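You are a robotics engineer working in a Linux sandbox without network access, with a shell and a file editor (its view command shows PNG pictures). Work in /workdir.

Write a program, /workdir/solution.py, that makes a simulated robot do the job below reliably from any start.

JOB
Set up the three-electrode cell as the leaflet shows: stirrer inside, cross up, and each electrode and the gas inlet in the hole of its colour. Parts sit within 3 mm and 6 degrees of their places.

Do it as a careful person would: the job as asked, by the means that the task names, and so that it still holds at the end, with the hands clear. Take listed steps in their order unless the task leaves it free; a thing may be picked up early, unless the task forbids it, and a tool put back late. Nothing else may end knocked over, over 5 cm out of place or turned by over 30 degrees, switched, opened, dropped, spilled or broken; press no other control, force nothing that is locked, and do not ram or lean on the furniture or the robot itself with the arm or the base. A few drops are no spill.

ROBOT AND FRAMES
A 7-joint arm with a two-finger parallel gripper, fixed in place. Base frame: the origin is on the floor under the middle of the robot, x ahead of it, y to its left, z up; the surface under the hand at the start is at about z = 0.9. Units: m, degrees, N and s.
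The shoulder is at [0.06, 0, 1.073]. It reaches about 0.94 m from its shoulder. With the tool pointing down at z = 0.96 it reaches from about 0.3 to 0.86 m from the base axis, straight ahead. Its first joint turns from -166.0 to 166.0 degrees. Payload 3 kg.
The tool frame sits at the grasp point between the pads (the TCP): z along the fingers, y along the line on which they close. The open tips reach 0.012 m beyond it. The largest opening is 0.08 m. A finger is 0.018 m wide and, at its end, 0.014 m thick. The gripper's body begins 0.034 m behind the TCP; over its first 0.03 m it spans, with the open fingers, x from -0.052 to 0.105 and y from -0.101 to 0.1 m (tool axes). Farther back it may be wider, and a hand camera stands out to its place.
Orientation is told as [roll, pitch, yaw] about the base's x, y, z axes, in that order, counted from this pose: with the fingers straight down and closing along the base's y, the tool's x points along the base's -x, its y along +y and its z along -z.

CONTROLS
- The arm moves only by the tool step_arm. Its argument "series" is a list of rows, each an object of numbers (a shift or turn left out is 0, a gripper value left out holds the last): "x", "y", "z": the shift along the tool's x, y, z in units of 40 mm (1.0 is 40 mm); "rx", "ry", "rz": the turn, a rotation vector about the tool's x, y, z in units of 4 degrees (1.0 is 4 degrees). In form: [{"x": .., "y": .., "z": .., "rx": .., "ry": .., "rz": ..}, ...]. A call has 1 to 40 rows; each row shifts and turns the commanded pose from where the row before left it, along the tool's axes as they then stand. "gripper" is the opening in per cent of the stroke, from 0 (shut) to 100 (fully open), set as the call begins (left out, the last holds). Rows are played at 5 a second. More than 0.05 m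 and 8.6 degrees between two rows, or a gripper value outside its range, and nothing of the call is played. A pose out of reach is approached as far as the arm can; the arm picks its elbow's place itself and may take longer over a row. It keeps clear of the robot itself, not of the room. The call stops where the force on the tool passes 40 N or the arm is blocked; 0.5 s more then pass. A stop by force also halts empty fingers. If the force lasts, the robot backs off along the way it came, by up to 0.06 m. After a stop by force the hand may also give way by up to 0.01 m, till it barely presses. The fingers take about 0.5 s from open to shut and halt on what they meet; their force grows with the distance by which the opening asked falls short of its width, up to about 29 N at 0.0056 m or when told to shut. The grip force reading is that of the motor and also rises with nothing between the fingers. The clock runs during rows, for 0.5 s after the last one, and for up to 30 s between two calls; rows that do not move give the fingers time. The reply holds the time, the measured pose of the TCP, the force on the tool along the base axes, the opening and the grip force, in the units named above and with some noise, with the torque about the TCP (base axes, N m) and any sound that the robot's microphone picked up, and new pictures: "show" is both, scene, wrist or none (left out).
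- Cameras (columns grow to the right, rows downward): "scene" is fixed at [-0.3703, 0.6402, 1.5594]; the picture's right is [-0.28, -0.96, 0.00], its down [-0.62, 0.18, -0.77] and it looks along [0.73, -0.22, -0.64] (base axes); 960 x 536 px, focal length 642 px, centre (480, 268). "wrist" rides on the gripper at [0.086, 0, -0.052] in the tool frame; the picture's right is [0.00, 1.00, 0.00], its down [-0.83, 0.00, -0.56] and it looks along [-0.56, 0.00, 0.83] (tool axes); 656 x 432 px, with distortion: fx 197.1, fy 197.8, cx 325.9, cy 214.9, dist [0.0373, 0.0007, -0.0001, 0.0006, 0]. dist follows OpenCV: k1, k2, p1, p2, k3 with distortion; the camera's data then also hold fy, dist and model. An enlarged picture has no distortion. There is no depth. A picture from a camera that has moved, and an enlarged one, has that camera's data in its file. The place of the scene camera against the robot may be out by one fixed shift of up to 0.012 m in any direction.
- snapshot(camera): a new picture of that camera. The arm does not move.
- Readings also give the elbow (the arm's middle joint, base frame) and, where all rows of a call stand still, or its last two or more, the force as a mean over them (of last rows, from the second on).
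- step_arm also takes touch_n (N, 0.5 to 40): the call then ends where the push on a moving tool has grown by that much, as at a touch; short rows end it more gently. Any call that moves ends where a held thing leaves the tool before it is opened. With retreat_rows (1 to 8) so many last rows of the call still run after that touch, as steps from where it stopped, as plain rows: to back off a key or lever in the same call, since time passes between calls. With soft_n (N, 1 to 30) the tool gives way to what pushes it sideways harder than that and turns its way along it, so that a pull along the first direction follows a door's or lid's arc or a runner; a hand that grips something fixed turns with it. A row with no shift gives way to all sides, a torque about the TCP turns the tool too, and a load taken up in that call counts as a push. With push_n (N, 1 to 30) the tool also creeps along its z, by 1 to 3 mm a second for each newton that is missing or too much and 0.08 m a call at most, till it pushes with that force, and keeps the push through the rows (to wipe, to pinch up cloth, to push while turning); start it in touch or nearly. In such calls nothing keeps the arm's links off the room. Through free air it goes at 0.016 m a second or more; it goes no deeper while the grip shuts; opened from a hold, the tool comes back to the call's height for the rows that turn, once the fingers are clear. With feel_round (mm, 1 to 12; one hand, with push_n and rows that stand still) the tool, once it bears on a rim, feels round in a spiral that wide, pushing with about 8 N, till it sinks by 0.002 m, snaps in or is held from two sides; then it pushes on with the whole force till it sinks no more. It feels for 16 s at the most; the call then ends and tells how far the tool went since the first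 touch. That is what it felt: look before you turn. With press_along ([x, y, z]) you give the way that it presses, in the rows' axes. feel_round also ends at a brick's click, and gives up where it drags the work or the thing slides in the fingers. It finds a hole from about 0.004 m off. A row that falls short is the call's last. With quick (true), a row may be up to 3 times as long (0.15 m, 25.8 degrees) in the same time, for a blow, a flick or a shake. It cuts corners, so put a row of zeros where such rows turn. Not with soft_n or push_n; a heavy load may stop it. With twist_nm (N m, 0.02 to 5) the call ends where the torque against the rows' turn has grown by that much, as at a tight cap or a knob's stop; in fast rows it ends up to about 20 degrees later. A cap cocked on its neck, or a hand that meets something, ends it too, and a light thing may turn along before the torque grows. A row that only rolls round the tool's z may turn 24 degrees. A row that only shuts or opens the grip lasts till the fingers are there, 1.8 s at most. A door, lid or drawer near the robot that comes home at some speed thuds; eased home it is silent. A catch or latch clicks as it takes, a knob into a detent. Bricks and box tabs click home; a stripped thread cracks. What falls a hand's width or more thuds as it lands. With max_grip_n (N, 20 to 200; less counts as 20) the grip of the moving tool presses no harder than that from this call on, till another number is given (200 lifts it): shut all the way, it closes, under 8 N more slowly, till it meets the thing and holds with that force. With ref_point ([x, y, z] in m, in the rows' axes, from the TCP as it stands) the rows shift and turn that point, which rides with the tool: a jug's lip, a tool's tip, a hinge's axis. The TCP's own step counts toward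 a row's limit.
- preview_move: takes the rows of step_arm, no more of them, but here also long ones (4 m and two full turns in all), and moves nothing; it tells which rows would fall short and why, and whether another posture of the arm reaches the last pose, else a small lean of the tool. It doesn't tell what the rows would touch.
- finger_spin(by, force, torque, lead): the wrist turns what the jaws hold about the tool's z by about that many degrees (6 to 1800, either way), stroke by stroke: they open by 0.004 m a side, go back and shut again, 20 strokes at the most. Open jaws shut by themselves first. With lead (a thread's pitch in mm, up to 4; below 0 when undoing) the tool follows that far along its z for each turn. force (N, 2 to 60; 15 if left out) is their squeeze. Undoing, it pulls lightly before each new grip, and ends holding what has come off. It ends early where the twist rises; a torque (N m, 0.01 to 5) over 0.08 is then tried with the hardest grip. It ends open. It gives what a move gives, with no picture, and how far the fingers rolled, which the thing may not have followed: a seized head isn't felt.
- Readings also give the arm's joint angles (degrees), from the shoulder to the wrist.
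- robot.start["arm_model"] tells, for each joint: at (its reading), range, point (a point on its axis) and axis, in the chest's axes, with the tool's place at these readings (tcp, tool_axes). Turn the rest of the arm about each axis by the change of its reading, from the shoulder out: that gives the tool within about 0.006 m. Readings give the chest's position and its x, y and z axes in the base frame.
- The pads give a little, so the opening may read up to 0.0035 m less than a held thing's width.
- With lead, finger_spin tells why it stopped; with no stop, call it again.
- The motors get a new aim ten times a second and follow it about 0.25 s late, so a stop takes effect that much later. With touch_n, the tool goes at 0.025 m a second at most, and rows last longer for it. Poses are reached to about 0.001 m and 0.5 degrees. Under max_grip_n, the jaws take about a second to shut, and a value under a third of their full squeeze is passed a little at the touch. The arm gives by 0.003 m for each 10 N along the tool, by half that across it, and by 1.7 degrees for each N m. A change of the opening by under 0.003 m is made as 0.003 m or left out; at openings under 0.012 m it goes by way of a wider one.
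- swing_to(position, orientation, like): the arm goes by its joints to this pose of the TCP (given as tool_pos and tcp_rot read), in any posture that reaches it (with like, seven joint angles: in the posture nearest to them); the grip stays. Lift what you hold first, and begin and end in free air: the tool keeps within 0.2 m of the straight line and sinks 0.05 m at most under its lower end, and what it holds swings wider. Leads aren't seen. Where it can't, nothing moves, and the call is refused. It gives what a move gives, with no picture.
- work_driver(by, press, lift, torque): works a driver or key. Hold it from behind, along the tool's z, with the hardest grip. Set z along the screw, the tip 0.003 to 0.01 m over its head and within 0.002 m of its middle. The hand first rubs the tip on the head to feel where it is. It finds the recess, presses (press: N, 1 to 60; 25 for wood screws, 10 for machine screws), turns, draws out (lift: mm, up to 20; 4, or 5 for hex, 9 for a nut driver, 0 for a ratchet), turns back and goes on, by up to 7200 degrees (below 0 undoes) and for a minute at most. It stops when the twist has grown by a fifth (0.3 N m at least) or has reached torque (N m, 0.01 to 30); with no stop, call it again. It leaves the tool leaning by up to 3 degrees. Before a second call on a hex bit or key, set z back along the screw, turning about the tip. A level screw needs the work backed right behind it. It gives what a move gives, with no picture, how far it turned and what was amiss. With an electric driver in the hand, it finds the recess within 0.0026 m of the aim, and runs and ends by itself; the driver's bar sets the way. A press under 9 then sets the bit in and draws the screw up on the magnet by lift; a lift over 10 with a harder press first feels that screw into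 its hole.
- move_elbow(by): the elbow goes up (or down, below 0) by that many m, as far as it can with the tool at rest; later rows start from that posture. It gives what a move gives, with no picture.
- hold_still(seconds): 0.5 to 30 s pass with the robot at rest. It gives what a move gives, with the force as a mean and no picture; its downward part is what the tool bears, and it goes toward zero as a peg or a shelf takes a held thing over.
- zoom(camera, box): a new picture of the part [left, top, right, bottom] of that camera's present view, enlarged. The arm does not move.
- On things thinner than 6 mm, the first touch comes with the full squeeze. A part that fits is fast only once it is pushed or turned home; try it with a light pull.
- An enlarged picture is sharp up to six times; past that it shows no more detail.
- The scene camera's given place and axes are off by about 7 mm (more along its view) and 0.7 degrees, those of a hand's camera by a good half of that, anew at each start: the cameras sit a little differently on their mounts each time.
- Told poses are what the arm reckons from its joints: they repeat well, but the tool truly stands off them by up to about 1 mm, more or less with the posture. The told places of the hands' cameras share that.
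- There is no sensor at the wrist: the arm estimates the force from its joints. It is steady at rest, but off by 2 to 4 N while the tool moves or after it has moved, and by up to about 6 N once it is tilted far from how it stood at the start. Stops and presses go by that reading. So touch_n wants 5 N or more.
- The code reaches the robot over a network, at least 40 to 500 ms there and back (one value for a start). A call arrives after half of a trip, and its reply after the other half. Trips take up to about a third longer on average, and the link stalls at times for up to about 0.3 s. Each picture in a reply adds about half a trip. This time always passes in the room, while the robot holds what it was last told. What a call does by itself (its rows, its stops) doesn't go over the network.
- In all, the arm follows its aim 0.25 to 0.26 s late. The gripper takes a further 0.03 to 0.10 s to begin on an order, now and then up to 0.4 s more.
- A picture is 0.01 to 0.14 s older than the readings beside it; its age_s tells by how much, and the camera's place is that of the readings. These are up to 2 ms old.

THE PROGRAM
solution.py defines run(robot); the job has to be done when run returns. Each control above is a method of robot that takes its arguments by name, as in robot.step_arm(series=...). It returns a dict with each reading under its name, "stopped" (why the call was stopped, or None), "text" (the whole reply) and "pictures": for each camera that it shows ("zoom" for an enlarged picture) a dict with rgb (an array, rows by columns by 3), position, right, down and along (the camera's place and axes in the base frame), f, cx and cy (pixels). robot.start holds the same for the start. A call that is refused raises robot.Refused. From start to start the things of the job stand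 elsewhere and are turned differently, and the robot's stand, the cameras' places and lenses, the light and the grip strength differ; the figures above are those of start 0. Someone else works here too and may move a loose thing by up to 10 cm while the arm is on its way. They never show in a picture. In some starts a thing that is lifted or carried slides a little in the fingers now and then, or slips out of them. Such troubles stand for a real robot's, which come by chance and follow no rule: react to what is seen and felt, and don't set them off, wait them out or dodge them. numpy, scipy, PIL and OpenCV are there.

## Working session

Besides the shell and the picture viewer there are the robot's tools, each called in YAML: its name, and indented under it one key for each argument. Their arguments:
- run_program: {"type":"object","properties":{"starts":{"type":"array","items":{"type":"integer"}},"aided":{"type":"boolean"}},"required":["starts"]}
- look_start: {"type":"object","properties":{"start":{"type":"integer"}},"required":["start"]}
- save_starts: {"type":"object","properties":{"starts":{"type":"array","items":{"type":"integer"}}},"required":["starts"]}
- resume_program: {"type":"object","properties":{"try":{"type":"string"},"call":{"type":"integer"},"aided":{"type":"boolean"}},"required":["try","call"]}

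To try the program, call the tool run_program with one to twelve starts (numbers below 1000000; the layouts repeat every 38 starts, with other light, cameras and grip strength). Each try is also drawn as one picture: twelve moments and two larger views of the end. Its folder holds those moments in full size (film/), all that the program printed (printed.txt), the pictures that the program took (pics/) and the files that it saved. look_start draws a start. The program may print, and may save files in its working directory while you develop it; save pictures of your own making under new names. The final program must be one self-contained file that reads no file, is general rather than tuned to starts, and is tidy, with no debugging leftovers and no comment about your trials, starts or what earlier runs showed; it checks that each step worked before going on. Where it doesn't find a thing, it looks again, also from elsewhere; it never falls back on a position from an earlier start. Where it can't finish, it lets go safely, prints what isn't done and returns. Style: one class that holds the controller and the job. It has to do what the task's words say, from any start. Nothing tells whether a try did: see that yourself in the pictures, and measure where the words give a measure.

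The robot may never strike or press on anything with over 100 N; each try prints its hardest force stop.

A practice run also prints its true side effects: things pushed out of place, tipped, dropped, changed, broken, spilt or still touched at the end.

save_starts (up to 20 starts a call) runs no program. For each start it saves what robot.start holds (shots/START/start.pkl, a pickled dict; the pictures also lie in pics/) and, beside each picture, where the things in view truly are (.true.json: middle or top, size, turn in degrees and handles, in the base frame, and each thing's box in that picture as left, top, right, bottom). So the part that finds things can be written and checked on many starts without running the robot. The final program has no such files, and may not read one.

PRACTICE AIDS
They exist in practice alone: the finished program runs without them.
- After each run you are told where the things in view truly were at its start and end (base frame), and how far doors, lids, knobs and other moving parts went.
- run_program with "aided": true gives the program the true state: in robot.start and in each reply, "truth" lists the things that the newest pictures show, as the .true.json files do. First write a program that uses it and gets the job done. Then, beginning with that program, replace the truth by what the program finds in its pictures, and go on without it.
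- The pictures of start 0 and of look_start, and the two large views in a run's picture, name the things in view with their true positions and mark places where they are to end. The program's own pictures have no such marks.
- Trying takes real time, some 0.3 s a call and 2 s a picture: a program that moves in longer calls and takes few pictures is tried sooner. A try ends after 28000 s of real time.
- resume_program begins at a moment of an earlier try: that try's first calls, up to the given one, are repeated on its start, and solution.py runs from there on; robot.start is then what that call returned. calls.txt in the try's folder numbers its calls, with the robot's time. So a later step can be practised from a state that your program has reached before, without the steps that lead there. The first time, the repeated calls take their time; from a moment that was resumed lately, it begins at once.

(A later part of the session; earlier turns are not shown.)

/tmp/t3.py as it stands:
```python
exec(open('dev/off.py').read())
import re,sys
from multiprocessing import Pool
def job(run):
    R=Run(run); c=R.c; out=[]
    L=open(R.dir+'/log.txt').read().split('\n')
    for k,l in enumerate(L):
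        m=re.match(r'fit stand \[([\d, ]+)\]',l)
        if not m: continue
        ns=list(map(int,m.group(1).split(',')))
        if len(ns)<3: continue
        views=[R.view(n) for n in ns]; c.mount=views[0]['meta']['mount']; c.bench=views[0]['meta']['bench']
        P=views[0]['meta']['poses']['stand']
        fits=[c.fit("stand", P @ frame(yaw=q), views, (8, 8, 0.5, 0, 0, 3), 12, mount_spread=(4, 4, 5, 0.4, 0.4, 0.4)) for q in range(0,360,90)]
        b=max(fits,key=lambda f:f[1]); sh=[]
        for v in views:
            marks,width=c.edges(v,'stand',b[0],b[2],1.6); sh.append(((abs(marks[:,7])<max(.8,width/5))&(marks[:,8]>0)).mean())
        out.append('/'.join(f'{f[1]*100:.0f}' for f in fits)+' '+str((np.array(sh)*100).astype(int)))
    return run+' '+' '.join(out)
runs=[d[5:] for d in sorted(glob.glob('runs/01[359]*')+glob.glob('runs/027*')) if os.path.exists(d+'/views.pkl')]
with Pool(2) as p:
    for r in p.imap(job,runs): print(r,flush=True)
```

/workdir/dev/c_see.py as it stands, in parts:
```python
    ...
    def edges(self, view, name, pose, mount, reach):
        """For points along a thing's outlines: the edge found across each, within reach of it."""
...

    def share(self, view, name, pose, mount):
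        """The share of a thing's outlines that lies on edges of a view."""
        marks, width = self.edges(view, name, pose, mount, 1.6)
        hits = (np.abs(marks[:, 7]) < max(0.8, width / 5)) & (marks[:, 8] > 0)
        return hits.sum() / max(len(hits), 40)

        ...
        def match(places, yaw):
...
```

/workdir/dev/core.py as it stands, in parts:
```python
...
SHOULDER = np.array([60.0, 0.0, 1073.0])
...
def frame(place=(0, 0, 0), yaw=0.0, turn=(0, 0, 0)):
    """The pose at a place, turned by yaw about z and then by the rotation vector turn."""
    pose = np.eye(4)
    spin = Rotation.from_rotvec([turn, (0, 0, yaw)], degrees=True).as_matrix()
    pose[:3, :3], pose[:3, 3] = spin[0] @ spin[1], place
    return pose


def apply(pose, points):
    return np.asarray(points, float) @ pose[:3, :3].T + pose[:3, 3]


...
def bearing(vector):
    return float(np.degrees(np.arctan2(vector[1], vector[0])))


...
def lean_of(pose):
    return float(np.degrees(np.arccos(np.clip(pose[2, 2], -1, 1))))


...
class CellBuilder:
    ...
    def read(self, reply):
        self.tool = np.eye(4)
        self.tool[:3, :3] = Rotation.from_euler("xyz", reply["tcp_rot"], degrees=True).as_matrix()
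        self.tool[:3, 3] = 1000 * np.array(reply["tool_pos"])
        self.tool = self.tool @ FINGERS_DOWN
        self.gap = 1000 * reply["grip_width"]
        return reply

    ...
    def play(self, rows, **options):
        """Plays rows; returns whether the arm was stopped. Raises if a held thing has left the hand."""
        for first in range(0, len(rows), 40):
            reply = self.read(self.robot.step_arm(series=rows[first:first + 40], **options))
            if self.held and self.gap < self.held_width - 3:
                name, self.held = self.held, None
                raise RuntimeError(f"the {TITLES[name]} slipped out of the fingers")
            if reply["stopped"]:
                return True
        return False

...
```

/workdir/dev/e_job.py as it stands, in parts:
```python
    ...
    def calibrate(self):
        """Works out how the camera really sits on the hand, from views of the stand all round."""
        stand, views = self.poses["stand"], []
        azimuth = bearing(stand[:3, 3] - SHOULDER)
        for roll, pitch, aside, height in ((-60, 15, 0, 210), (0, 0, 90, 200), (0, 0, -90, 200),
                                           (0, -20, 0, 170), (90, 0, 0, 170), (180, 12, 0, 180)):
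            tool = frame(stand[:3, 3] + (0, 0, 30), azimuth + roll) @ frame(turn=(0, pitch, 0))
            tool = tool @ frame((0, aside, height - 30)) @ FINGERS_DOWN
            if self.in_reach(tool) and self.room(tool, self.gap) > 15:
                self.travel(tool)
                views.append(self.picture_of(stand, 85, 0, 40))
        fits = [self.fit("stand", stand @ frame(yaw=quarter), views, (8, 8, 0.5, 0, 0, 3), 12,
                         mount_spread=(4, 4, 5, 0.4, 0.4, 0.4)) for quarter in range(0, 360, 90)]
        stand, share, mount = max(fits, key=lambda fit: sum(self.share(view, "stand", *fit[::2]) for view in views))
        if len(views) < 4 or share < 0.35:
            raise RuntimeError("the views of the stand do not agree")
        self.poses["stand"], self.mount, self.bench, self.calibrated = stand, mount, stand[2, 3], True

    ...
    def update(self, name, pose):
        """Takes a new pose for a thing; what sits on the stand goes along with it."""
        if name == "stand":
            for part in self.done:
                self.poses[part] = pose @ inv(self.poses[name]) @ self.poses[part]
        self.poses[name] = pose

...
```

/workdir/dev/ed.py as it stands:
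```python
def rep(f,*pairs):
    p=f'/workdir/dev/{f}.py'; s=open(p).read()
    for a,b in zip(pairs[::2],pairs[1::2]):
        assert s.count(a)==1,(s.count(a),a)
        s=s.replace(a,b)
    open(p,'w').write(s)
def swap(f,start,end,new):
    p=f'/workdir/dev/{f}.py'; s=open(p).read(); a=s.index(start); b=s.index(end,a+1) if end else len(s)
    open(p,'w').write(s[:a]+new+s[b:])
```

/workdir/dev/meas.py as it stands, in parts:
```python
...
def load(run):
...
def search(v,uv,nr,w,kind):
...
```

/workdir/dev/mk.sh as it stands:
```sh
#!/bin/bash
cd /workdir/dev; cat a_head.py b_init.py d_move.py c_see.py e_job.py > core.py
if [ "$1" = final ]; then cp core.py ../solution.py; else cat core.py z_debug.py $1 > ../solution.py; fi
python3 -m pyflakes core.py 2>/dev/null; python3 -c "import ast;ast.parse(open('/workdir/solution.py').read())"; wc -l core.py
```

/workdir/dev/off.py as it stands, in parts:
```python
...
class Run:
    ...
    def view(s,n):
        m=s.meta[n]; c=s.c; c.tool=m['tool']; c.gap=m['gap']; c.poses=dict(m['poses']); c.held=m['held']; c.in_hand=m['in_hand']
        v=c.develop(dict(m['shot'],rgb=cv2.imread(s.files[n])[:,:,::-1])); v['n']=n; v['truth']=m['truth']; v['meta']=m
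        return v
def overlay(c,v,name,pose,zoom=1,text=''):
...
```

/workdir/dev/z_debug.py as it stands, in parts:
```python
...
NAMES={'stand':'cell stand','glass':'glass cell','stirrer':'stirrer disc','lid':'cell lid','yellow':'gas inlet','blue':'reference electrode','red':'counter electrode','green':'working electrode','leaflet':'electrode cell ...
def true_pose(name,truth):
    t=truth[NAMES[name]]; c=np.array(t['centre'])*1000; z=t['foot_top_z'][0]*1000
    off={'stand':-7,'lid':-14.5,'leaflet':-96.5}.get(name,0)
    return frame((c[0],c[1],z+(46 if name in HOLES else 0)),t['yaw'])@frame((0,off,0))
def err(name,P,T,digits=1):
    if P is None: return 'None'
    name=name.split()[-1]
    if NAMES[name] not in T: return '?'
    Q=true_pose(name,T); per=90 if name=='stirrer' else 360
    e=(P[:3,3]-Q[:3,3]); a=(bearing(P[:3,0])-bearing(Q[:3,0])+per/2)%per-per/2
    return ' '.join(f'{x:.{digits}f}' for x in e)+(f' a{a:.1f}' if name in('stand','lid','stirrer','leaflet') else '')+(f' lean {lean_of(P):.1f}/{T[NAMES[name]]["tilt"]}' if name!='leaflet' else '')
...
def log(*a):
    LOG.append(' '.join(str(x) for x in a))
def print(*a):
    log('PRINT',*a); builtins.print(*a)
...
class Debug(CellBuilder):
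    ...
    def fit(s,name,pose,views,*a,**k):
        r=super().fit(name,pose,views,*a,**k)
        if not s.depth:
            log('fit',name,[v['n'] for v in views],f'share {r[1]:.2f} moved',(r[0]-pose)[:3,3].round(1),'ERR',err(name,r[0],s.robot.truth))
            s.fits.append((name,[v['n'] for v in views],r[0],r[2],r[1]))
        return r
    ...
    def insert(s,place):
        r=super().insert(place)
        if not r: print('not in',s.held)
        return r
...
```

View /tmp/m.png

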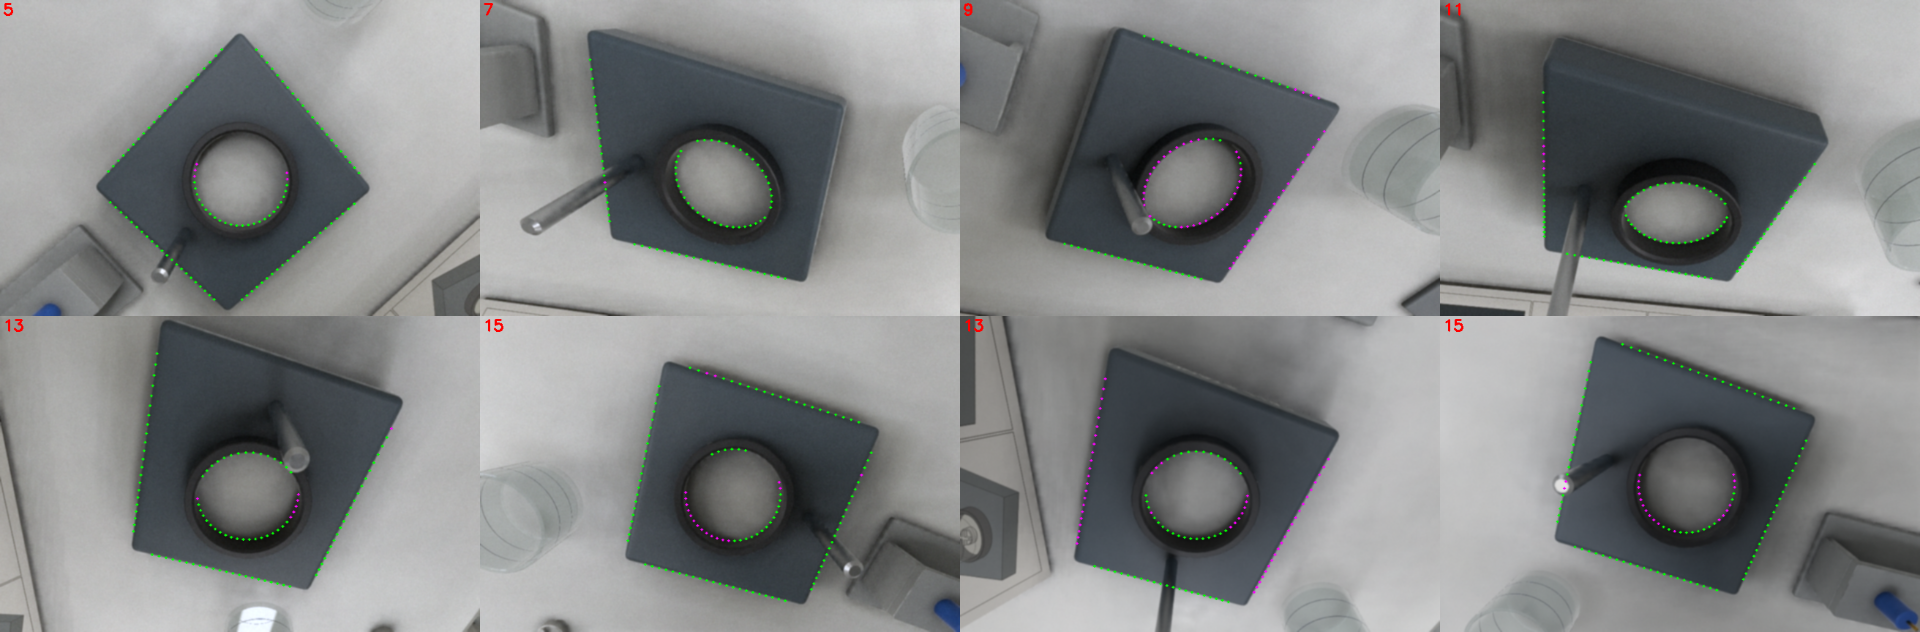

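```bash
cd /workdir; python3 - <<'E'
import sys; sys.path.insert(0,'dev')
from ed import *
rep('c_see','''    def share(self, view, name, pose, mount):
        """The share of a thing's outlines that lies on edges of a view."""
        marks, width = self.edges(view, name, pose, mount, 1.6)''','''    def share(self, view, name, pose, mount, within=0.32):
        """The share of a thing's outlines that lies on edges of a view."""
        marks, width = self.edges(view, name, pose, mount, 5 * within)''')
swap('e_job','        fits = [self.fit("stand"','        self.poses["stand"], self.mount, self.bench','''        fits = []
        for quarter in range(0, 360, 90):
            pose, _, mount = self.fit("stand", stand @ frame(yaw=quarter), views, (8, 8, 0.5, 0, 0, 3), 12,
                                      mount_spread=(4, 4, 5, 0.4, 0.4, 0.4))
            fits.append(([self.share(view, "stand", pose, mount, 1.0) for view in views], pose, mount))
        shares, stand, mount = max(fits, key=lambda fit: sum(fit[0]))
        if len(views) < 4 or min(shares) < 0.6:
            raise RuntimeError("the views of the stand do not agree")
''')
s=open('/tmp/t3.py').read()
a=s.index('        b=max('); b=s.index('    return run')
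s=s[:a]+'''        sh=np.array([[c.share(v,'stand',f[0],f[2],1.0) for v in views] for f in fits]); k=sh.mean(1).argmax()
        out.append(str((sh.mean(1)*100).astype(int))+f' min {sh[k].min():.2f}')
'''+s[b:]
open('/tmp/t3.py','w').write(s)
E
OMP_NUM_THREADS=1 python3 /tmp/t3.py; sed -i 's/^        if not s.depth:$/        if not s.depth and not (name=="stand" and len(views)>2 and r[1]<0.3):/' dev/z_debug.py; dev/mk.sh
```

```text
013_start0 [93 45 66 41] min 0.86
013_start2 [92 36 64 47] min 0.84
013_start3 [94 45 54 35] min 0.88
013_start5 [55 27 43 31] min 0.07 [93 39 67 43] min 0.85
013_start6 [91 29 65 51] min 0.83
013_start7 [92 33 67 47] min 0.86
013_start8 [92 43 68 35] min 0.87
013_start9 [88 39 64 37] min 0.68
015_start10 [89 42 63 33] min 0.74
015_start12 [93 47 67 35] min 0.87
015_start13 [95 39 72 28] min 0.90
015_start15 [94 47 73 33] min 0.85
015_start2 [92 37 65 49] min 0.84
015_start3 [93 45 54 32] min 0.88
015_start6 [91 31 64 52] min 0.82
015_start9 [89 39 63 37] min 0.68
019_start10 [49 23 31 18] min 0.03 [90 41 66 39] min 0.81
019_start11 [93 40 69 59] min 0.87
019_start14 [92 51 34 54] min 0.87
019_start16 [92 38 66 45] min 0.87
019_start17 [93 34 69 34] min 0.86
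019_start3 [93 40 58 33] min 0.88
027_start0 [93 46 65 40] min 0.86
027_start16 [93 41 67 45] min 0.88
027_start17 [94 34 69 34] min 0.88
027_start3 [46 29 38 26] min 0.05 [62 44 86 38] min 0.77 [87 42 60 48] min 0.76
1239 core.py
```

```bash
cd /workdir; sed -i 's/min(shares) < 0.6:/min(shares) < 0.5:/' dev/e_job.py; dev/mk.sh
```

```text
1239 core.py
```

run_program:
  starts: [1,4,12,14,18,19]
  aided: true

```text
start 1: the program ran to its end; ended at 361 s after 260 calls; force stops 0; side effects: none; picture: runs/028_start1/film.png
truly, at the start (base frame, m): cell stand middle [0.423, 0.515, 0.957], turned -38.0 degrees; glass cell middle [0.357, 0.637, 0.93], turned -57.0 degrees; stirrer disc middle [0.45, 0.825, 0.907], turned 22.0 degrees; cell lid middle [0.27, 0.582, 0.909], turned -116.0 degrees; reference electrode middle [0.497, 0.421, 0.953], turned -33.0 degrees; working electrode middle [0.531, 0.399, 0.953], turned -33.0 degrees; gas inlet middle [0.564, 0.377, 0.954], turned -33.0 degrees; counter electrode middle [0.598, 0.356, 0.953], turned -33.0 degrees; electrode holder middle [0.547, 0.388, 0.93], turned -33.0 degrees
truly, at the end (base frame, m): cell stand middle [0.423, 0.515, 0.957], turned -38.0 degrees; glass cell middle [0.418, 0.51, 0.96], turned 51.0 degrees; stirrer disc middle [0.45, 0.825, 0.907], turned 22.0 degrees; cell lid middle [0.427, 0.521, 0.992], turned -38.0 degrees; reference electrode middle [0.416, 0.527, 0.995], turned 7.0 degrees; working electrode middle [0.402, 0.508, 0.995], turned -72.0 degrees; gas inlet middle [0.435, 0.512, 0.996], turned 43.0 degrees; counter electrode middle [0.42, 0.493, 0.995], turned -17.0 degrees; electrode holder middle [0.548, 0.388, 0.93], turned -33.0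 degrees; electrode cell leaflet middle [0.645, 0.632, 1.033], turned -36.0 degrees
Trouble: there is no room to grip the stirrer.
Trouble: there is no room to grip the stirrer.
Trouble: there is no room to grip the stirrer.
Trouble: there is no room to grip the stirrer.
Trouble: there is no room to grip the stirrer.
Trouble: there is no room to grip the stirrer.
Trouble: there is no room to grip the stirrer.
Trouble: there is no room to grip the stirrer.
Trouble: there is no room to grip the stirrer.
in hand green [-2.9 -0.2 30.6] change [-0.1 -0.2 14.3] [ 0.  0. -0.]
Not in place: stirrer.
cpu 43 t 360 calls 260

start 4: the program ran to its end; ended at 456 s after 277 calls; force stops 0; side effects: none; picture: runs/028_start4/film.png
truly, at the start (base frame, m): cell stand middle [0.256, 0.539, 0.957], turned 19.0 degrees; glass cell middle [0.298, 0.701, 0.93], turned 3.0 degrees; stirrer disc middle [0.21, 0.672, 0.907], turned -133.0 degrees; cell lid middle [0.043, 0.825, 0.909], turned 45.0 degrees; reference electrode middle [0.487, 0.449, 0.953], turned -25.0 degrees; working electrode middle [0.523, 0.433, 0.953], turned -25.0 degrees; gas inlet middle [0.56, 0.416, 0.954], turned -25.0 degrees; counter electrode middle [0.596, 0.399, 0.953], turned -25.0 degrees; electrode cell leaflet middle [0.501, 0.713, 1.033], turned -45.0 degrees; electrode holder middle [0.542, 0.424, 0.93], turned -25.0 degrees; lid rest middle [0.172, 0.766, 0.903], turned -45.0 degrees
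truly, at the end (base frame, m): cell stand middle [0.255, 0.539, 0.957], turned 19.0 degrees; glass cell middle [0.257, 0.532, 0.96], turned 177.0 degrees; stirrer disc middle [0.257, 0.532, 0.94], turned 19.0 degrees; cell lid middle [0.253, 0.546, 0.992], turned 18.0 degrees; reference electrode middle [0.242, 0.539, 0.995], turned -12.0 degrees; working electrode middle [0.249, 0.517, 0.995], turned -12.0 degrees; gas inlet middle [0.264, 0.547, 0.996], turned 53.0 degrees; counter electrode middle [0.272, 0.524, 0.995], turned 38.0 degrees; electrode cell leaflet middle [0.501, 0.713, 1.033], turned -45.0 degrees
in hand glass [ 0.3 -0.2 49.2] change [ 0.4 -0.2 -0.9] [-0.  0.  0.]
Trouble: two views of the lid do not agree.
Trouble: the lid slipped out of the fingers.
feel lid
feel lid
The cell is set up.
cpu 40 t 456 calls 277

start 12: the program ran to its end; ended at 156 s after 125 calls; force stops 0; side effects: none; picture: runs/028_start12/film.png
truly, at the start (base frame, m): cell stand middle [0.426, 0.556, 0.957], turned 108.0 degrees; glass cell middle [0.507, 0.424, 0.93], turned -53.0 degrees; stirrer disc middle [0.244, 0.657, 0.907], turned 173.0 degrees; cell lid middle [0.386, 0.853, 0.915], turned 94.0 degrees; reference electrode middle [0.641, 0.475, 0.953], turned -55.0 degrees; working electrode middle [0.665, 0.442, 0.953], turned -55.0 degrees; gas inlet middle [0.688, 0.41, 0.954], turned -55.0 degrees; counter electrode middle [0.711, 0.377, 0.953], turned -55.0 degrees
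truly, at the end (base frame, m): cell stand middle [0.426, 0.556, 0.957], turned 108.0 degrees; glass cell middle [0.433, 0.559, 0.96], turned -55.0 degrees; stirrer disc middle [0.433, 0.559, 0.941], turned 108.0 degrees; cell lid middle [0.386, 0.853, 0.915], turned 94.0 degrees; reference electrode middle [0.641, 0.475, 0.953], turned -55.0 degrees; working electrode middle [0.665, 0.442, 0.953], turned -55.0 degrees; gas inlet middle [0.688, 0.41, 0.954], turned -55.0 degrees; counter electrode middle [0.711, 0.377, 0.953], turned -55.0 degrees
Trouble: there is no room to grip the lid.
Trouble: there is no room to grip the lid.
Trouble: there is no room to grip the lid.
Trouble: there is no room to grip the lid.
Trouble: there is no room to grip the lid.
Trouble: there is no room to grip the lid.
Trouble: there is no room to grip the lid.
Trouble: there is no room to grip the lid.
Trouble: there is no room to grip the lid.
Not in place: lid, gas inlet, reference electrode, counter electrode, working electrode.
cpu 18 t 154 calls 125

start 14: the program ran to its end; ended at 610 s after 334 calls; force stops 0; side effects: none; picture: runs/028_start14/film.png
truly, at the start (base frame, m): cell stand middle [0.269, 0.663, 0.957], turned 140.0 degrees; glass cell middle [0.448, 0.664, 0.93], turned 98.0 degrees; stirrer disc middle [0.33, 0.801, 0.907], turned 125.0 degrees; cell lid middle [0.108, 0.722, 0.909], turned -109.0 degrees; reference electrode middle [0.35, 0.527, 0.953], turned -17.0 degrees; working electrode middle [0.388, 0.515, 0.953], turned -17.0 degrees; gas inlet middle [0.426, 0.503, 0.954], turned -17.0 degrees; counter electrode middle [0.464, 0.491, 0.953], turned -17.0 degrees; electrode holder middle [0.407, 0.509, 0.93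], turned -17.0 degrees
truly, at the end (base frame, m): cell stand middle [0.267, 0.662, 0.957], turned 141.0 degrees; glass cell middle [0.272, 0.667, 0.96], turned 108.0 degrees; stirrer disc middle [0.271, 0.667, 0.94], turned -39.0 degrees; cell lid middle [0.263, 0.656, 0.992], turned 141.0 degrees; reference electrode middle [0.274, 0.65, 0.995], turned 100.0 degrees; working electrode middle [0.289, 0.669, 0.995], turned -74.0 degrees; gas inlet middle [0.255, 0.665, 0.996], turned 57.0 degrees; counter electrode middle [0.27, 0.684, 0.995], turned -22.0 degrees; electrode holder middle [0.407, 0.509, 0.93], turned -17.0 degrees
relay stirrer
Trouble: the arm did not get where it was sent.
Trouble: the stirrer does not sit in its place.
feel lid
Trouble: the gas inlet slipped out of the fingers.
in hand blue [-3.3  0.1 19.3] change [-0.1  0.1  3.6] [-0.  0. -0.]
in hand green [ 3.1  0.2 21.5] change [0.1 0.2 5.6] [ 0. -0.  0.]
The cell is set up.
cpu 50 t 609 calls 334

start 18: the program ran to its end; ended at 438 s after 279 calls; force stops 0; side effects: none; picture: runs/028_start18/film.png
truly, at the start (base frame, m): cell stand middle [0.275, 0.441, 0.957], turned 149.0 degrees; glass cell middle [0.34, 0.616, 0.93], turned 121.0 degrees; stirrer disc middle [0.084, 0.754, 0.907], turned 110.0 degrees; cell lid middle [0.13, 0.489, 0.909], turned -30.0 degrees; reference electrode middle [0.45, 0.507, 0.953], turned -60.0 degrees; working electrode middle [0.47, 0.473, 0.953], turned -60.0 degrees; gas inlet middle [0.49, 0.438, 0.954], turned -60.0 degrees; counter electrode middle [0.509, 0.403, 0.953], turned -60.0 degrees; lid rest middle [0.172, 0.695, 0.903], turned -45.0 degrees
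truly, at the end (base frame, m): cell stand middle [0.275, 0.441, 0.957], turned 149.0 degrees; glass cell middle [0.279, 0.447, 0.96], turned 125.0 degrees; stirrer disc middle [0.279, 0.448, 0.94], turned 150.0 degrees; cell lid middle [0.271, 0.434, 0.992], turned 149.0 degrees; reference electrode middle [0.283, 0.431, 0.995], turned -162.0 degrees; working electrode middle [0.295, 0.451, 0.995], turned -106.0 degrees; gas inlet middle [0.262, 0.443, 0.996], turned -66.0 degrees; counter electrode middle [0.275, 0.463, 0.995], turned -46.0 degrees; electrode holder middle [0.48, 0.455, 0.93], turned -60.0 degrees; electrode cell leaflet middle [0.564, 0.614, 1.033], turned -44.0 degrees; lid rest middle [0.172, 0.695, 0.903], turned -45.0 degrees
Trouble: the arm did not get where it was sent.
Trouble: the stirrer does not sit in its place.
in hand lid [ 0.9 -0.1 21.7] change [ 0.9 -0.1  1. ] [0.5 4.5 1.3]
The cell is set up.
cpu 41 t 437 calls 279

start 19: the program ran to its end; ended at 346 s after 239 calls; force stops 0; side effects: none; picture: runs/028_start19/film.png
truly, at the start (base frame, m): cell stand middle [0.427, 0.494, 0.957], turned 40.0 degrees; glass cell middle [0.303, 0.616, 0.93], turned -60.0 degrees; stirrer disc middle [0.315, 0.407, 0.907], turned 91.0 degrees; cell lid middle [0.207, 0.529, 0.909], turned 97.0 degrees; reference electrode middle [0.477, 0.345, 0.953], turned -44.0 degrees; working electrode middle [0.506, 0.317, 0.953], turned -44.0 degrees; gas inlet middle [0.535, 0.289, 0.954], turned -44.0 degrees; counter electrode middle [0.563, 0.261, 0.953], turned -44.0 degrees; electrode holder middle [0.52, 0.303, 0.93], turned -44.0 degrees
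truly, at the end (base frame, m): cell stand middle [0.427, 0.494, 0.957], turned 40.0 degrees; glass cell middle [0.432, 0.489, 0.96], turned -160.0 degrees; stirrer disc middle [0.431, 0.489, 0.94], turned 40.0 degrees; cell lid middle [0.422, 0.5, 0.992], turned 41.0 degrees; reference electrode middle [0.415, 0.49, 0.995], turned 7.0 degrees; working electrode middle [0.431, 0.472, 0.995], turned -9.0 degrees; gas inlet middle [0.433, 0.506, 0.996], turned 71.0 degrees; counter electrode middle [0.449, 0.488, 0.995], turned 53.0 degrees; electrode holder middle [0.52, 0.303, 0.93], turned -44.0 degrees; electrode cell leaflet middle [0.632, 0.619, 1.033], turned -48.0 degrees
The cell is set up.
cpu 30 t 346 calls 239
```

```bash
cd /workdir; grep -B4 -A3 "did not get" runs/028_start18/log.txt | cut -c1-330; echo; grep -B3 -A1 "did not get" runs/028_start14/log.txt | cut -c1-330; echo;  grep -B3 -A1 "did not get" runs/027_start3/log.txt | cut -c1-330; echo; grep -B8 "does not sit" runs/028_start18/log.txt | cut -c1-200; grep -B4 "does not sit" runs/028_start14/log.txt | cut -c1-200
```

```text
  #63 t108 rows 4 {'gripper': 17.5} [ 83.7 754.1 923.8] [0.1, 0.1, 65.9] F [0.0, -0.6, 1.7] w 0.0154 20.6 mean force: [0.14, -0.4, 1.83]
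stirrer prior ERR -0.6 -0.4 1.2 a-0.1 lean 0.1/0
  #64 t110 rows 4  [ 83.4 754.1 953.5] [0.0, 0.2, 65.9] F [-0.4, -0.8, 0.5] w 0.0154 20.9  err [-0.1 -0.3 -0.3] [-0.1 -0.1 -0. ]
  #65 t112 rows 20  [177.6 605.8 952.1] [0.2, -0.1, 84.5] F [-0.1, -1.3, 1.9] w 0.0135 0.1 stopped in row 7: the held thing left the tool; the commanded pose is now the measured one err [ 147.6 -116.4  -99.3] [  0.1   0.2 -19.2]
PRINT Trouble: the arm did not get where it was sent.
  #66 t114 rows 7  [ 177.6  606.2 1022.8] [0.2, 0.0, 84.3] F [-0.6, 0.1, 1.3] w 0.0135 0.2  err [ 0.5 -0.3  0.7] [-0.  -0.1 -0.2]
===== stirrer
  #67 t118 rows 14  [ 306.9  500.1 1277.9] [-0.2, 3.0, 64.3] F [0.7, -1.6, 0.0] w 0.0135 0.0  err [-0.3  0.4 -0.9] [-0.2  0.   0.5]

stirrer prior ERR 0.5 -0.5 1.0 a0.2 lean 0.2/0
  #95 t176 rows 4  [485.5 630.  953.4] [-0.3, -0.4, 45.2] F [1.9, 1.0, -2.6] w 0.0153 19.3  err [-0.4  0.5  0.3] [ 0. -0.  0.]
  #96 t179 rows 14  [ 392.8  647.  1050.5] [-0.2, -0.5, 67.5] F [1.3, -1.1, 0.3] w 0.0138 0.1 heard: thud | stopped in row 9: the held thing left the tool; the commanded pose is now the measured one err [ 25.1 118.9  -0.8] [ -0.1   0.2 -27.6]
PRINT Trouble: the arm did not get where it was sent.
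  #97 t181 rows 7  [ 392.   646.6 1121.2] [-0.1, -0.5, 67.4] F [3.1, 0.3, 0.3] w 0.0138 0.1  err [-0.1 -0.3  0.7] [ 0.1 -0.  -0.1]

see glass 64 [ 0.2  0.  -0.2] [ 0.2  0.2 -0. ] prior ERR -1.0 -0.8 -0.0 lean 0.2/0
  #65 t149 rows 4  [384.7 690.3 979.7] [0.0, 0.1, 70.0] F [-1.7, 0.1, -0.1] w 0.0577 44.0  err [-0.5  0.9 -0.4] [ 0.  -0.1 -0.1]
  #66 t152 rows 39  [ 384.4  689.7 1010.1] [0.2, 8.3, 90.5] F [-1.1, 0.5, -0.2] w 0.0577 44.1 out of reach, approached as far as the arm can: row 8 (row 8: joint 3 at its end (1 is at the shoulder); short by 0.001 m and 4.0 degrees) err [-10.1   0.   59.3] [  78.5   29.3 -107.2]
PRINT Trouble: the arm did not get where it was sent.
  #67 t153 rows 7  [ 383.5  689.4 1013.8] [0.2, 8.3, 90.5] F [-1.4, -0.2, 0.1] w 0.0577 44.3 out of reach, approached as far as the arm can: row 1 (row 1: the arm is stretched; short by 0.008 m and 0.0 degrees) err [ -0.8  -0.9 -66.4] [ 0. -0.  0.]

  #75 t125 rows 4 {'touch_n': 7.0} [ 278.8  447.1 1025.6] [0.0, 0.0, 103.8] F [0.1, -2.0, 1.2] w 0.0135 0.1  err [ 0.4 -0.  -0.1] [0. 0. 0.]
  #76 t127 rows 3 {'touch_n': 7.0} [ 279.1  446.5 1019. ] [0.0, 0.0, 103.8] F [0.0, -1.7, 0.9] w 0.0135 0.0  err [-0.2  0.1 -0.7] [0. 0. 0.]
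  #77 t128 rows 6 {'touch_n': 7.0} [ 279.1  446.7 1012.2] [0.0, 0.0, 103.8] F [0.5, -0.3, -0.8] w 0.0135 0.0  err [-0.   0.2  0.5] [0. 0. 0.]
  #78 t131 rows 10 {'touch_n': 7.0} [279.4 446.9 986. ] [0.0, 0.0, 103.8] F [-0.6, -0.4, -0.1] w 0.0135 0.1  err [0.1 0.5 0.3] [0. 0. 0.]
  #79 t133 rows 4 {'gripper': 21.875} [279.3 446.9 986.1] [0.0, 0.0, 103.8] F [-0.7, -0.3, -0.2] w 0.0175 0.1 mean force: [-0.61, -0.25, -0.15]
  #80 t135 rows 6  [ 279.1  446.1 1046. ] [0.0, -0.1, 103.8] F [-0.2, -0.8, -1.0] w 0.0175 0.1  err [-0.7 -0.4 -0.1] [0.  0.1 0. ]
  #81 t137 rows 7  [ 306.8  502.5 1069. ] [0.1, 0.1, 63.8] F [0.6, -1.0, 0.4] w 0.0175 0.1  err [-0.  -0.4 -0.1] [ 0.1 -0.1 -0.1]
spot stirrer [82] 1 ERR None
PRINT Trouble: the stirrer does not sit in its place.
  #110 t202 rows 4 {'gripper': 22.249999999999996} [273.3 667.7 985.6] [-0.2, -0.2, 95.3] F [1.2, -0.5, 1.6] w 0.0179 0.0 mean force: [1.42, -0.34, 1.58]
  #111 t204 rows 7  [ 272.8  667.4 1045.5] [-0.2, -0.1, 95.4] F [-0.1, -1.3, -0.6] w 0.0179 0.0  err [-0.  -0.3 -0.1] [ 0.  -0.1  0.1]
  #112 t206 rows 5  [ 292.1  730.7 1067.5] [-0.2, -0.4, 72.1] F [0.8, -0.3, 1.0] w 0.0179 0.0  err [0.7 0.3 0.6] [-0.2  0.4 -0.2]
spot stirrer [113] 1 ERR None
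PRINT Trouble: the stirrer does not sit in its place.
```

```bash
cd /workdir; python3 - <<'E'
import sys; sys.path.insert(0,'dev')
from ed import *
rep('d_move','if self.held and self.gap < self.held_width - 3:','if self.held and (self.gap < self.held_width - 3 or reply["finger_force"] < 2):')
E
ls runs/028_start1 runs/028_start1/film | head -30; ls shots | tr '\n' ' '; cat > /tmp/t5.py <<'E'
exec(open('dev/off.py').read())
ims=[]
for run in ('028_start1','028_start12'):
    R=Run(run); c=R.c; v=R.view(3); ims.append(cv2.resize(overlay(c,v,'stand',None,1),(960,632)))
    m=list(R.meta.values())[-1]
    for n,p in m['poses'].items(): print(run,n,p[:3,3].round(1),round(bearing(p[:3,0])),round(lean_of(p),1),'r',norm((p[:3,3]-SHOULDER)[:2]).round(), err(n,p,m['truth']) if n!='holder' else '')
    for k in ('electrode cell leaflet','stirrer disc','cell lid','lid rest'): print(m['truth'].get(k))
cv2.imwrite('/tmp/m.png',np.hstack(ims))
E
python3 /tmp/t5.py | cut -c1-330 | grep -v -E "yellow|blue|red|green"
```

```text
runs/028_start1:
calls.txt
film
film.png
log.txt
pics
printed.txt
solution.py
views.pkl

runs/028_start1/film:
00_0s.png
01_20s.png
02_52s.png
03_75s.png
04_96s.png
05_122s.png
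06_151s.png
07_188s.png
08_221s.png
09_261s.png
10_323s.png
11_361s.png
0 1 10 11 12 13 14 15 16 17 18 19 2 3 4 5 6 7 8 9 028_start1 leaflet [584.8 556.2 900. ] -36 62.0 r 765.0 -3.5 2.3 0.0 a0.2
028_start1 stand [418.6 510.5 899.7] -38 0.0 r 624.0 -0.1 1.0 -0.3 a-0.0 lean 0.0/0
028_start1 holder [547.6 388.1 899.7] -33 0.0 r 623.0 
028_start1 glass [418.6 510.5 929.7] -38 0.0 r 624.0 0.6 0.5 -0.3 lean 0.0/0
028_start1 stirrer [450.1 826.8 899.7] 22 0.0 r 914.0 0.1 1.8 -0.3 a-0.3 lean 0.0/0
028_start1 lid [418.2 509.2 983.3] -38 0.1 r 623.0 0.1 -0.4 0.3 a0.2 lean 0.1/0
{'name': 'electrode cell leaflet', 'centre': [0.645, 0.632, 1.033], 'size': [0.42, 0.193, 0.265], 'yaw': -36.0, 'tilt': 0, 'foot_top_z': [0.9, 1.165]}
{'name': 'stirrer disc', 'centre': [0.45, 0.825, 0.907], 'size': [0.022, 0.022, 0.013], 'yaw': 22.0, 'tilt': 0, 'foot_top_z': [0.9, 0.913]}
{'name': 'cell lid', 'centre': [0.427, 0.521, 0.992], 'size': [0.059, 0.088, 0.019], 'yaw': -38.0, 'tilt': 0, 'foot_top_z': [0.983, 1.002]}
{'name': 'lid rest', 'centre': [0.278, 0.73, 0.903], 'size': [0.084, 0.15, 0.006], 'yaw': -45.0, 'tilt': 0, 'foot_top_z': [0.9, 0.906]}
028_start12 leaflet [612.9 597.4 900. ] -44 62.0 r 814.0 -2.0 -1.2 0.0 a0.1
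028_start12 stand [433.2 559.6 900.8] 108 0.0 r 673.0 0.5 1.4 0.8 a0.1 lean 0.0/0
028_start12 lid [402.3 859.7 904. ] 94 0.8 r 925.0 1.8 5.7 -2.0 a-0.2 lean 0.8/0
028_start12 holder [676.2 426.7 900.8] -55 0.0 r 750.0 
028_start12 glass [433.2 559.6 930.8] 108 0.0 r 673.0 0.2 0.6 0.8 lean 0.0/0
028_start12 stirrer [433.2 559.6 934.8] 108 0.0 r 673.0 0.2 0.6 0.8 a0.1 lean 0.0/0
{'name': 'electrode cell leaflet', 'centre': [0.682, 0.668, 1.033], 'size': [0.42, 0.193, 0.265], 'yaw': -44.0, 'tilt': 0, 'foot_top_z': [0.9, 1.165]}
{'name': 'stirrer disc', 'centre': [0.433, 0.559, 0.941], 'size': [0.022, 0.022, 0.013], 'yaw': 108.0, 'tilt': 0, 'foot_top_z': [0.934, 0.947]}
{'name': 'cell lid', 'centre': [0.386, 0.853, 0.915], 'size': [0.059, 0.088, 0.019], 'yaw': 94.0, 'tilt': 0, 'foot_top_z': [0.906, 0.925]}
{'name': 'lid rest', 'centre': [0.366, 0.798, 0.903], 'size': [0.084, 0.15, 0.006], 'yaw': -61.0, 'tilt': 0, 'foot_top_z': [0.9, 0.906]}
```

View /tmp/m.png

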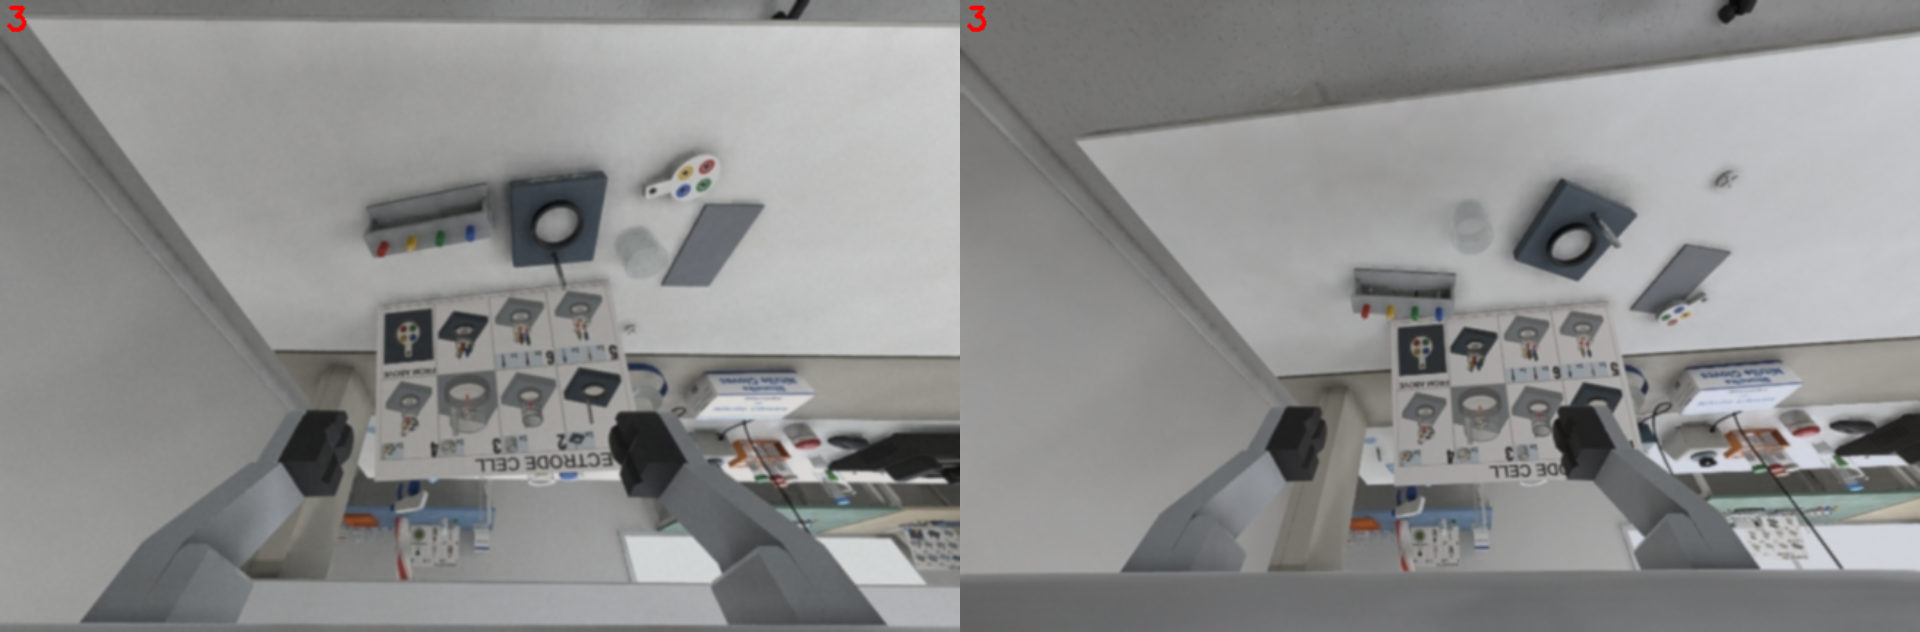

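```bash
cd /workdir; python3 - <<'E'
import cv2,numpy as np,glob
ims=[]
for s in (1,12,4,14):
    f=glob.glob(f'shots/{s}/pics/*scene.png')[0]; im=cv2.imread(f); ims.append(cv2.resize(im[40:380,180:760],None,fx=1.6,fy=1.6,interpolation=cv2.INTER_CUBIC))
cv2.imwrite('/tmp/m.png',np.vstack([np.hstack(ims[:2]),np.hstack(ims[2:])]))
E
```

```text
(no output)
```

View /tmp/m.png

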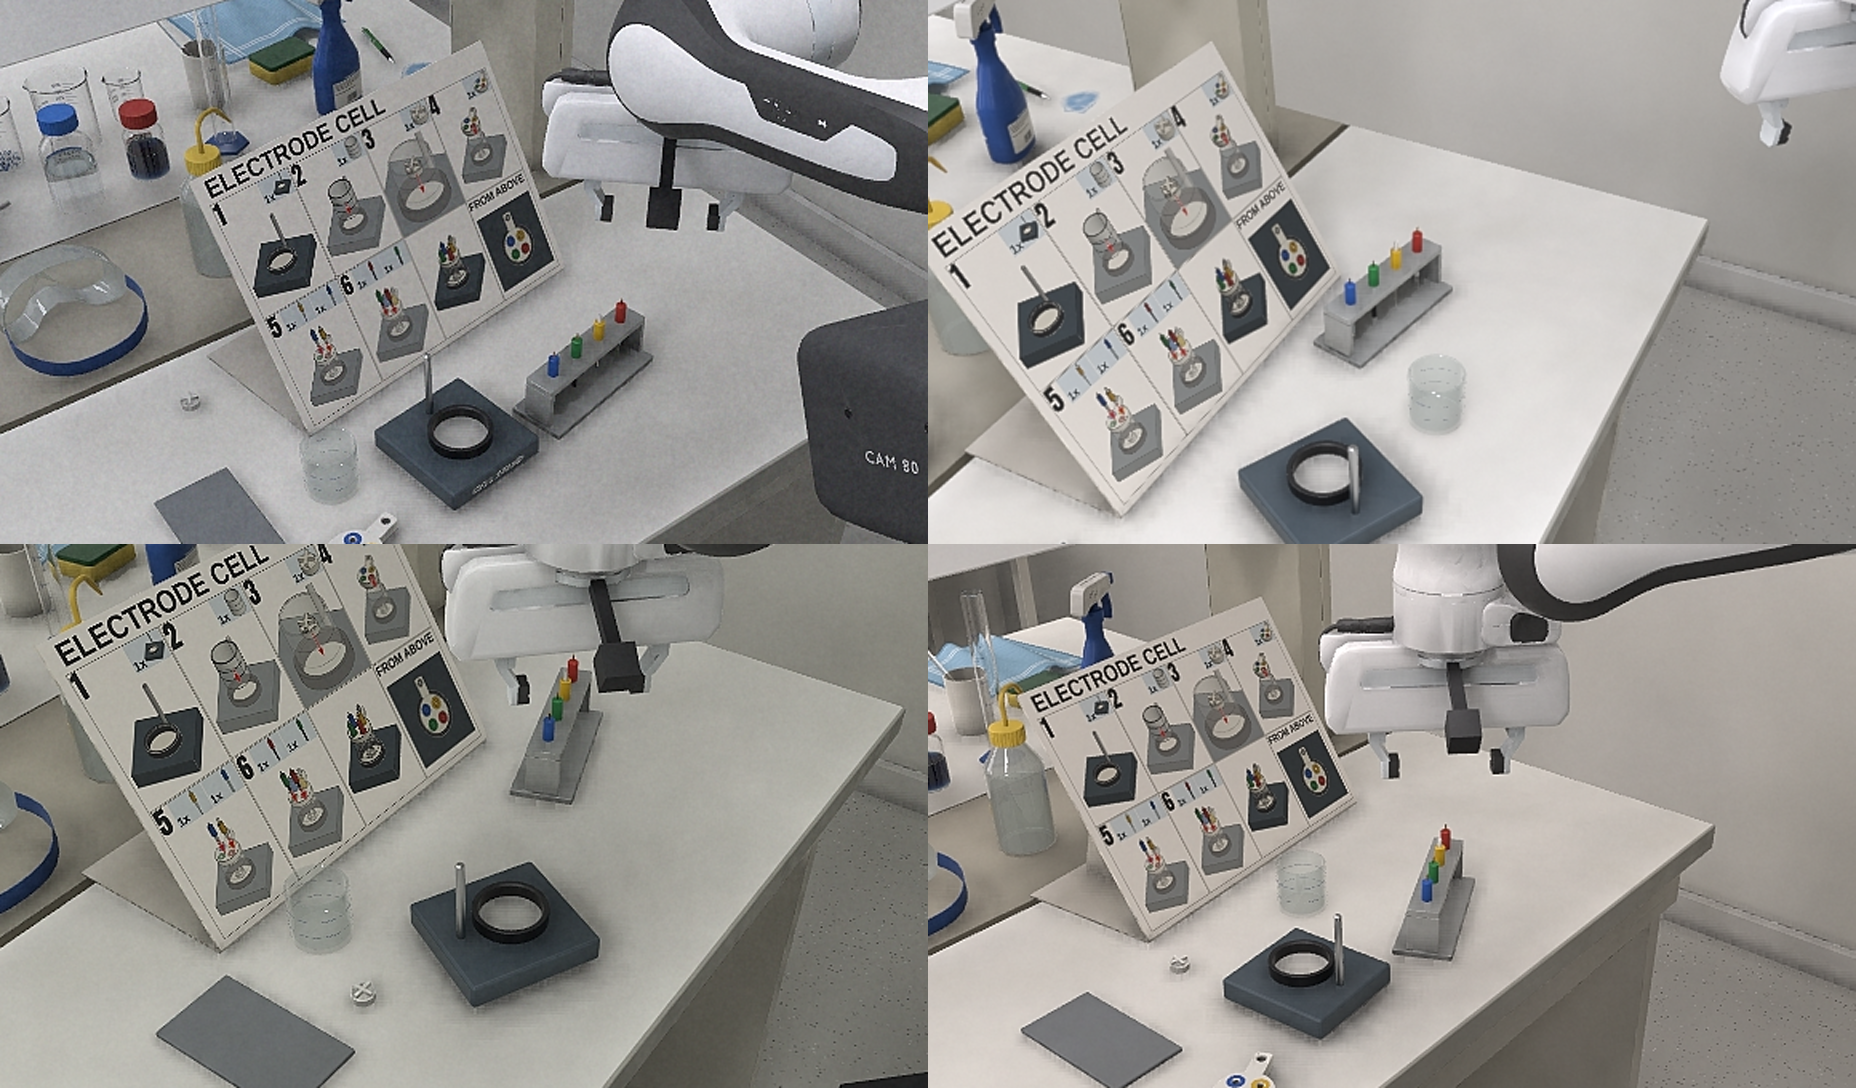

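```bash
cd /workdir; python3 - <<'E'
exec(open('dev/off.py').read())
for s in range(20):
    T={}
    for f in glob.glob(f'shots/{s}/pics/*.true.json'):
        d=json.load(open(f)); d=d if isinstance(d,list) else d.get('things',d.get('truth'))
        T.update({t['name']:t for t in d})
    for r in sorted(glob.glob(f'runs/*_start{s}/views.pkl')):
        for m in pickle.load(open(r,'rb'))[0][:14]:
            for k,t in m['truth'].items(): T.setdefault(k,t)
    out=f'{s:2d}'
    L=true_pose('leaflet',T) if NAMES['leaflet'] in T else None
    for n in ('stand','glass','stirrer','lid','blue','red'):
        if NAMES[n] not in T: out+=f' {n} ?'; continue
        p=true_pose(n,T)[:3,3]; out+=f' {n} {norm((p-SHOULDER)[:2]):.0f}'
        if L is not None and n in('glass','stirrer','lid'): q=apply(inv(L),p); out+=f'({q[0]:.0f},{q[1]:.0f})'
    print(out)
E
```

```text
 0 stand 599 glass 607(-260,-261) stirrer 702(-358,-222) lid 728(-198,-77) blue 555 red 501
 1 stand 623 glass 703(-236,-69) stirrer 913(-271,138) lid 620(-288,-167) blue 607 red 645
 2 stand 648 glass 822(-341,-143) stirrer 763(-96,-108) lid 817(-199,-83) blue 737 red 758
 3 stand 622 glass 765(-167,-51) stirrer 676(-170,-147) lid 576(-123,-236) blue 621 red 600
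 4 stand 568 glass 740(-135,-56) stirrer 689(-177,-138) lid 815(-389,-148) blue 620 red 668
 5 stand 611 glass 645(-107,-251) stirrer 730(-100,-159) lid 806(-103,-81) blue 770 red 782
 6 stand 584 glass 737(-267,85) stirrer 722(-414,75) lid 452(-248,-209) blue 621 red 723
 7 stand 625 glass 434(-49,-295) stirrer 546(-196,-228) lid 768(-392,-85) blue 612 red 621
 8 stand 539 glass 657(-110,-68) stirrer 563(-275,-252) lid 620(-417,-309) blue 467 red 535
 9 stand 672 glass 586(-227,-212) stirrer 877(-411,31) lid 685(-409,-181) blue 621 red 627
10 stand 629 glass 575(-238,-277) stirrer 718(-222,-103) lid 826(-518,-189) blue 555 red 628
11 stand 632 glass 558(125,-183) stirrer 712(-180,-134) lid 646(-275,-298) blue 664 red 673
12 stand 671 glass 616(44,-201) stirrer 682(-307,-216) lid 919(-332,35) blue 750 red 752
13 stand 613 glass 767(-54,-79) stirrer 699(-114,-170) lid 754(-278,-194) blue 661 red 728
14 stand 702 glass 769(-51,-96) stirrer 845(-229,-61) lid 728(-369,-264) blue 602 red 636
15 stand 530 glass 536(-130,-182) stirrer 435(-121,-290) lid 622(-281,-172) blue 486 red 488
16 stand 589 glass 618(-150,-103) stirrer 552(-210,-202) lid 771(-350,-29) blue 547 red 609
17 stand 615 glass 725(-245,-62) stirrer 574(-293,-252) lid 619(-246,-177) blue 539 red 553
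18 stand 498 glass 677(-163,-58) stirrer 754(-443,-136) lid 481(-222,-309) blue 640 red 603
19 stand 614 glass 662(-218,-150) stirrer 480(-55,-281) lid 555(-209,-268) blue 541 red 567
```

```bash
cd /workdir; python3 - <<'E'
import glob,re,numpy as np
n=0
for f in sorted(glob.glob('runs/*/log.txt')):
    L=open(f).read().split('\n'); cur=None; t0=None
    for k,l in enumerate(L):
        if l.startswith('====='): cur=l.split()[1]
        m=re.match(r'  #(\d+) t(\d+) rows (\d+) (\{.*?\})? ?\[([^\]]*)\]',l)
        if not m: continue
        p=np.array(m.group(5).split(),float)
        if m.group(4) and ("'gripper': 0.0" in m.group(4) or "'gripper': 17.5" in m.group(4)): t0=int(m.group(2)); p0=p; c0=int(m.group(1)); n+=1
        if 'left the tool' in l and t0: print(f.split('/')[1],cur,'dt',int(m.group(2))-t0,'calls',int(m.group(1))-c0,'way',(p-p0).round(),re.search(r'in row \d+',l).group(0),'of',m.group(3),'thud' in l)
print(n)
E
```

```text
012_start4 glass dt 4 calls 2 way [  0.  -1. 141.] in row 5 of 33 False
013_start5 lid dt 3 calls 2 way [ 1. -9. 90.] in row 4 of 14 False
015_start15 glass dt 5 calls 3 way [103. -36.  86.] in row 5 of 9 False
015_start6 glass dt 1 calls 2 way [ 0.  0. 30.] in row 4 of 4 False
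018_start14 blue dt 3 calls 2 way [-0.  0. 52.] in row 7 of 10 False
028_start14 stirrer dt 5 calls 2 way [-93.  16. 127.] in row 9 of 14 True
028_start14 yellow dt 3 calls 2 way [-0. -1. 50.] in row 7 of 10 False
028_start18 stirrer dt 4 calls 2 way [  94. -148.   28.] in row 7 of 20 False
028_start4 lid dt 2 calls 2 way [ 0. -0. 30.] in row 4 of 4 False
388
```

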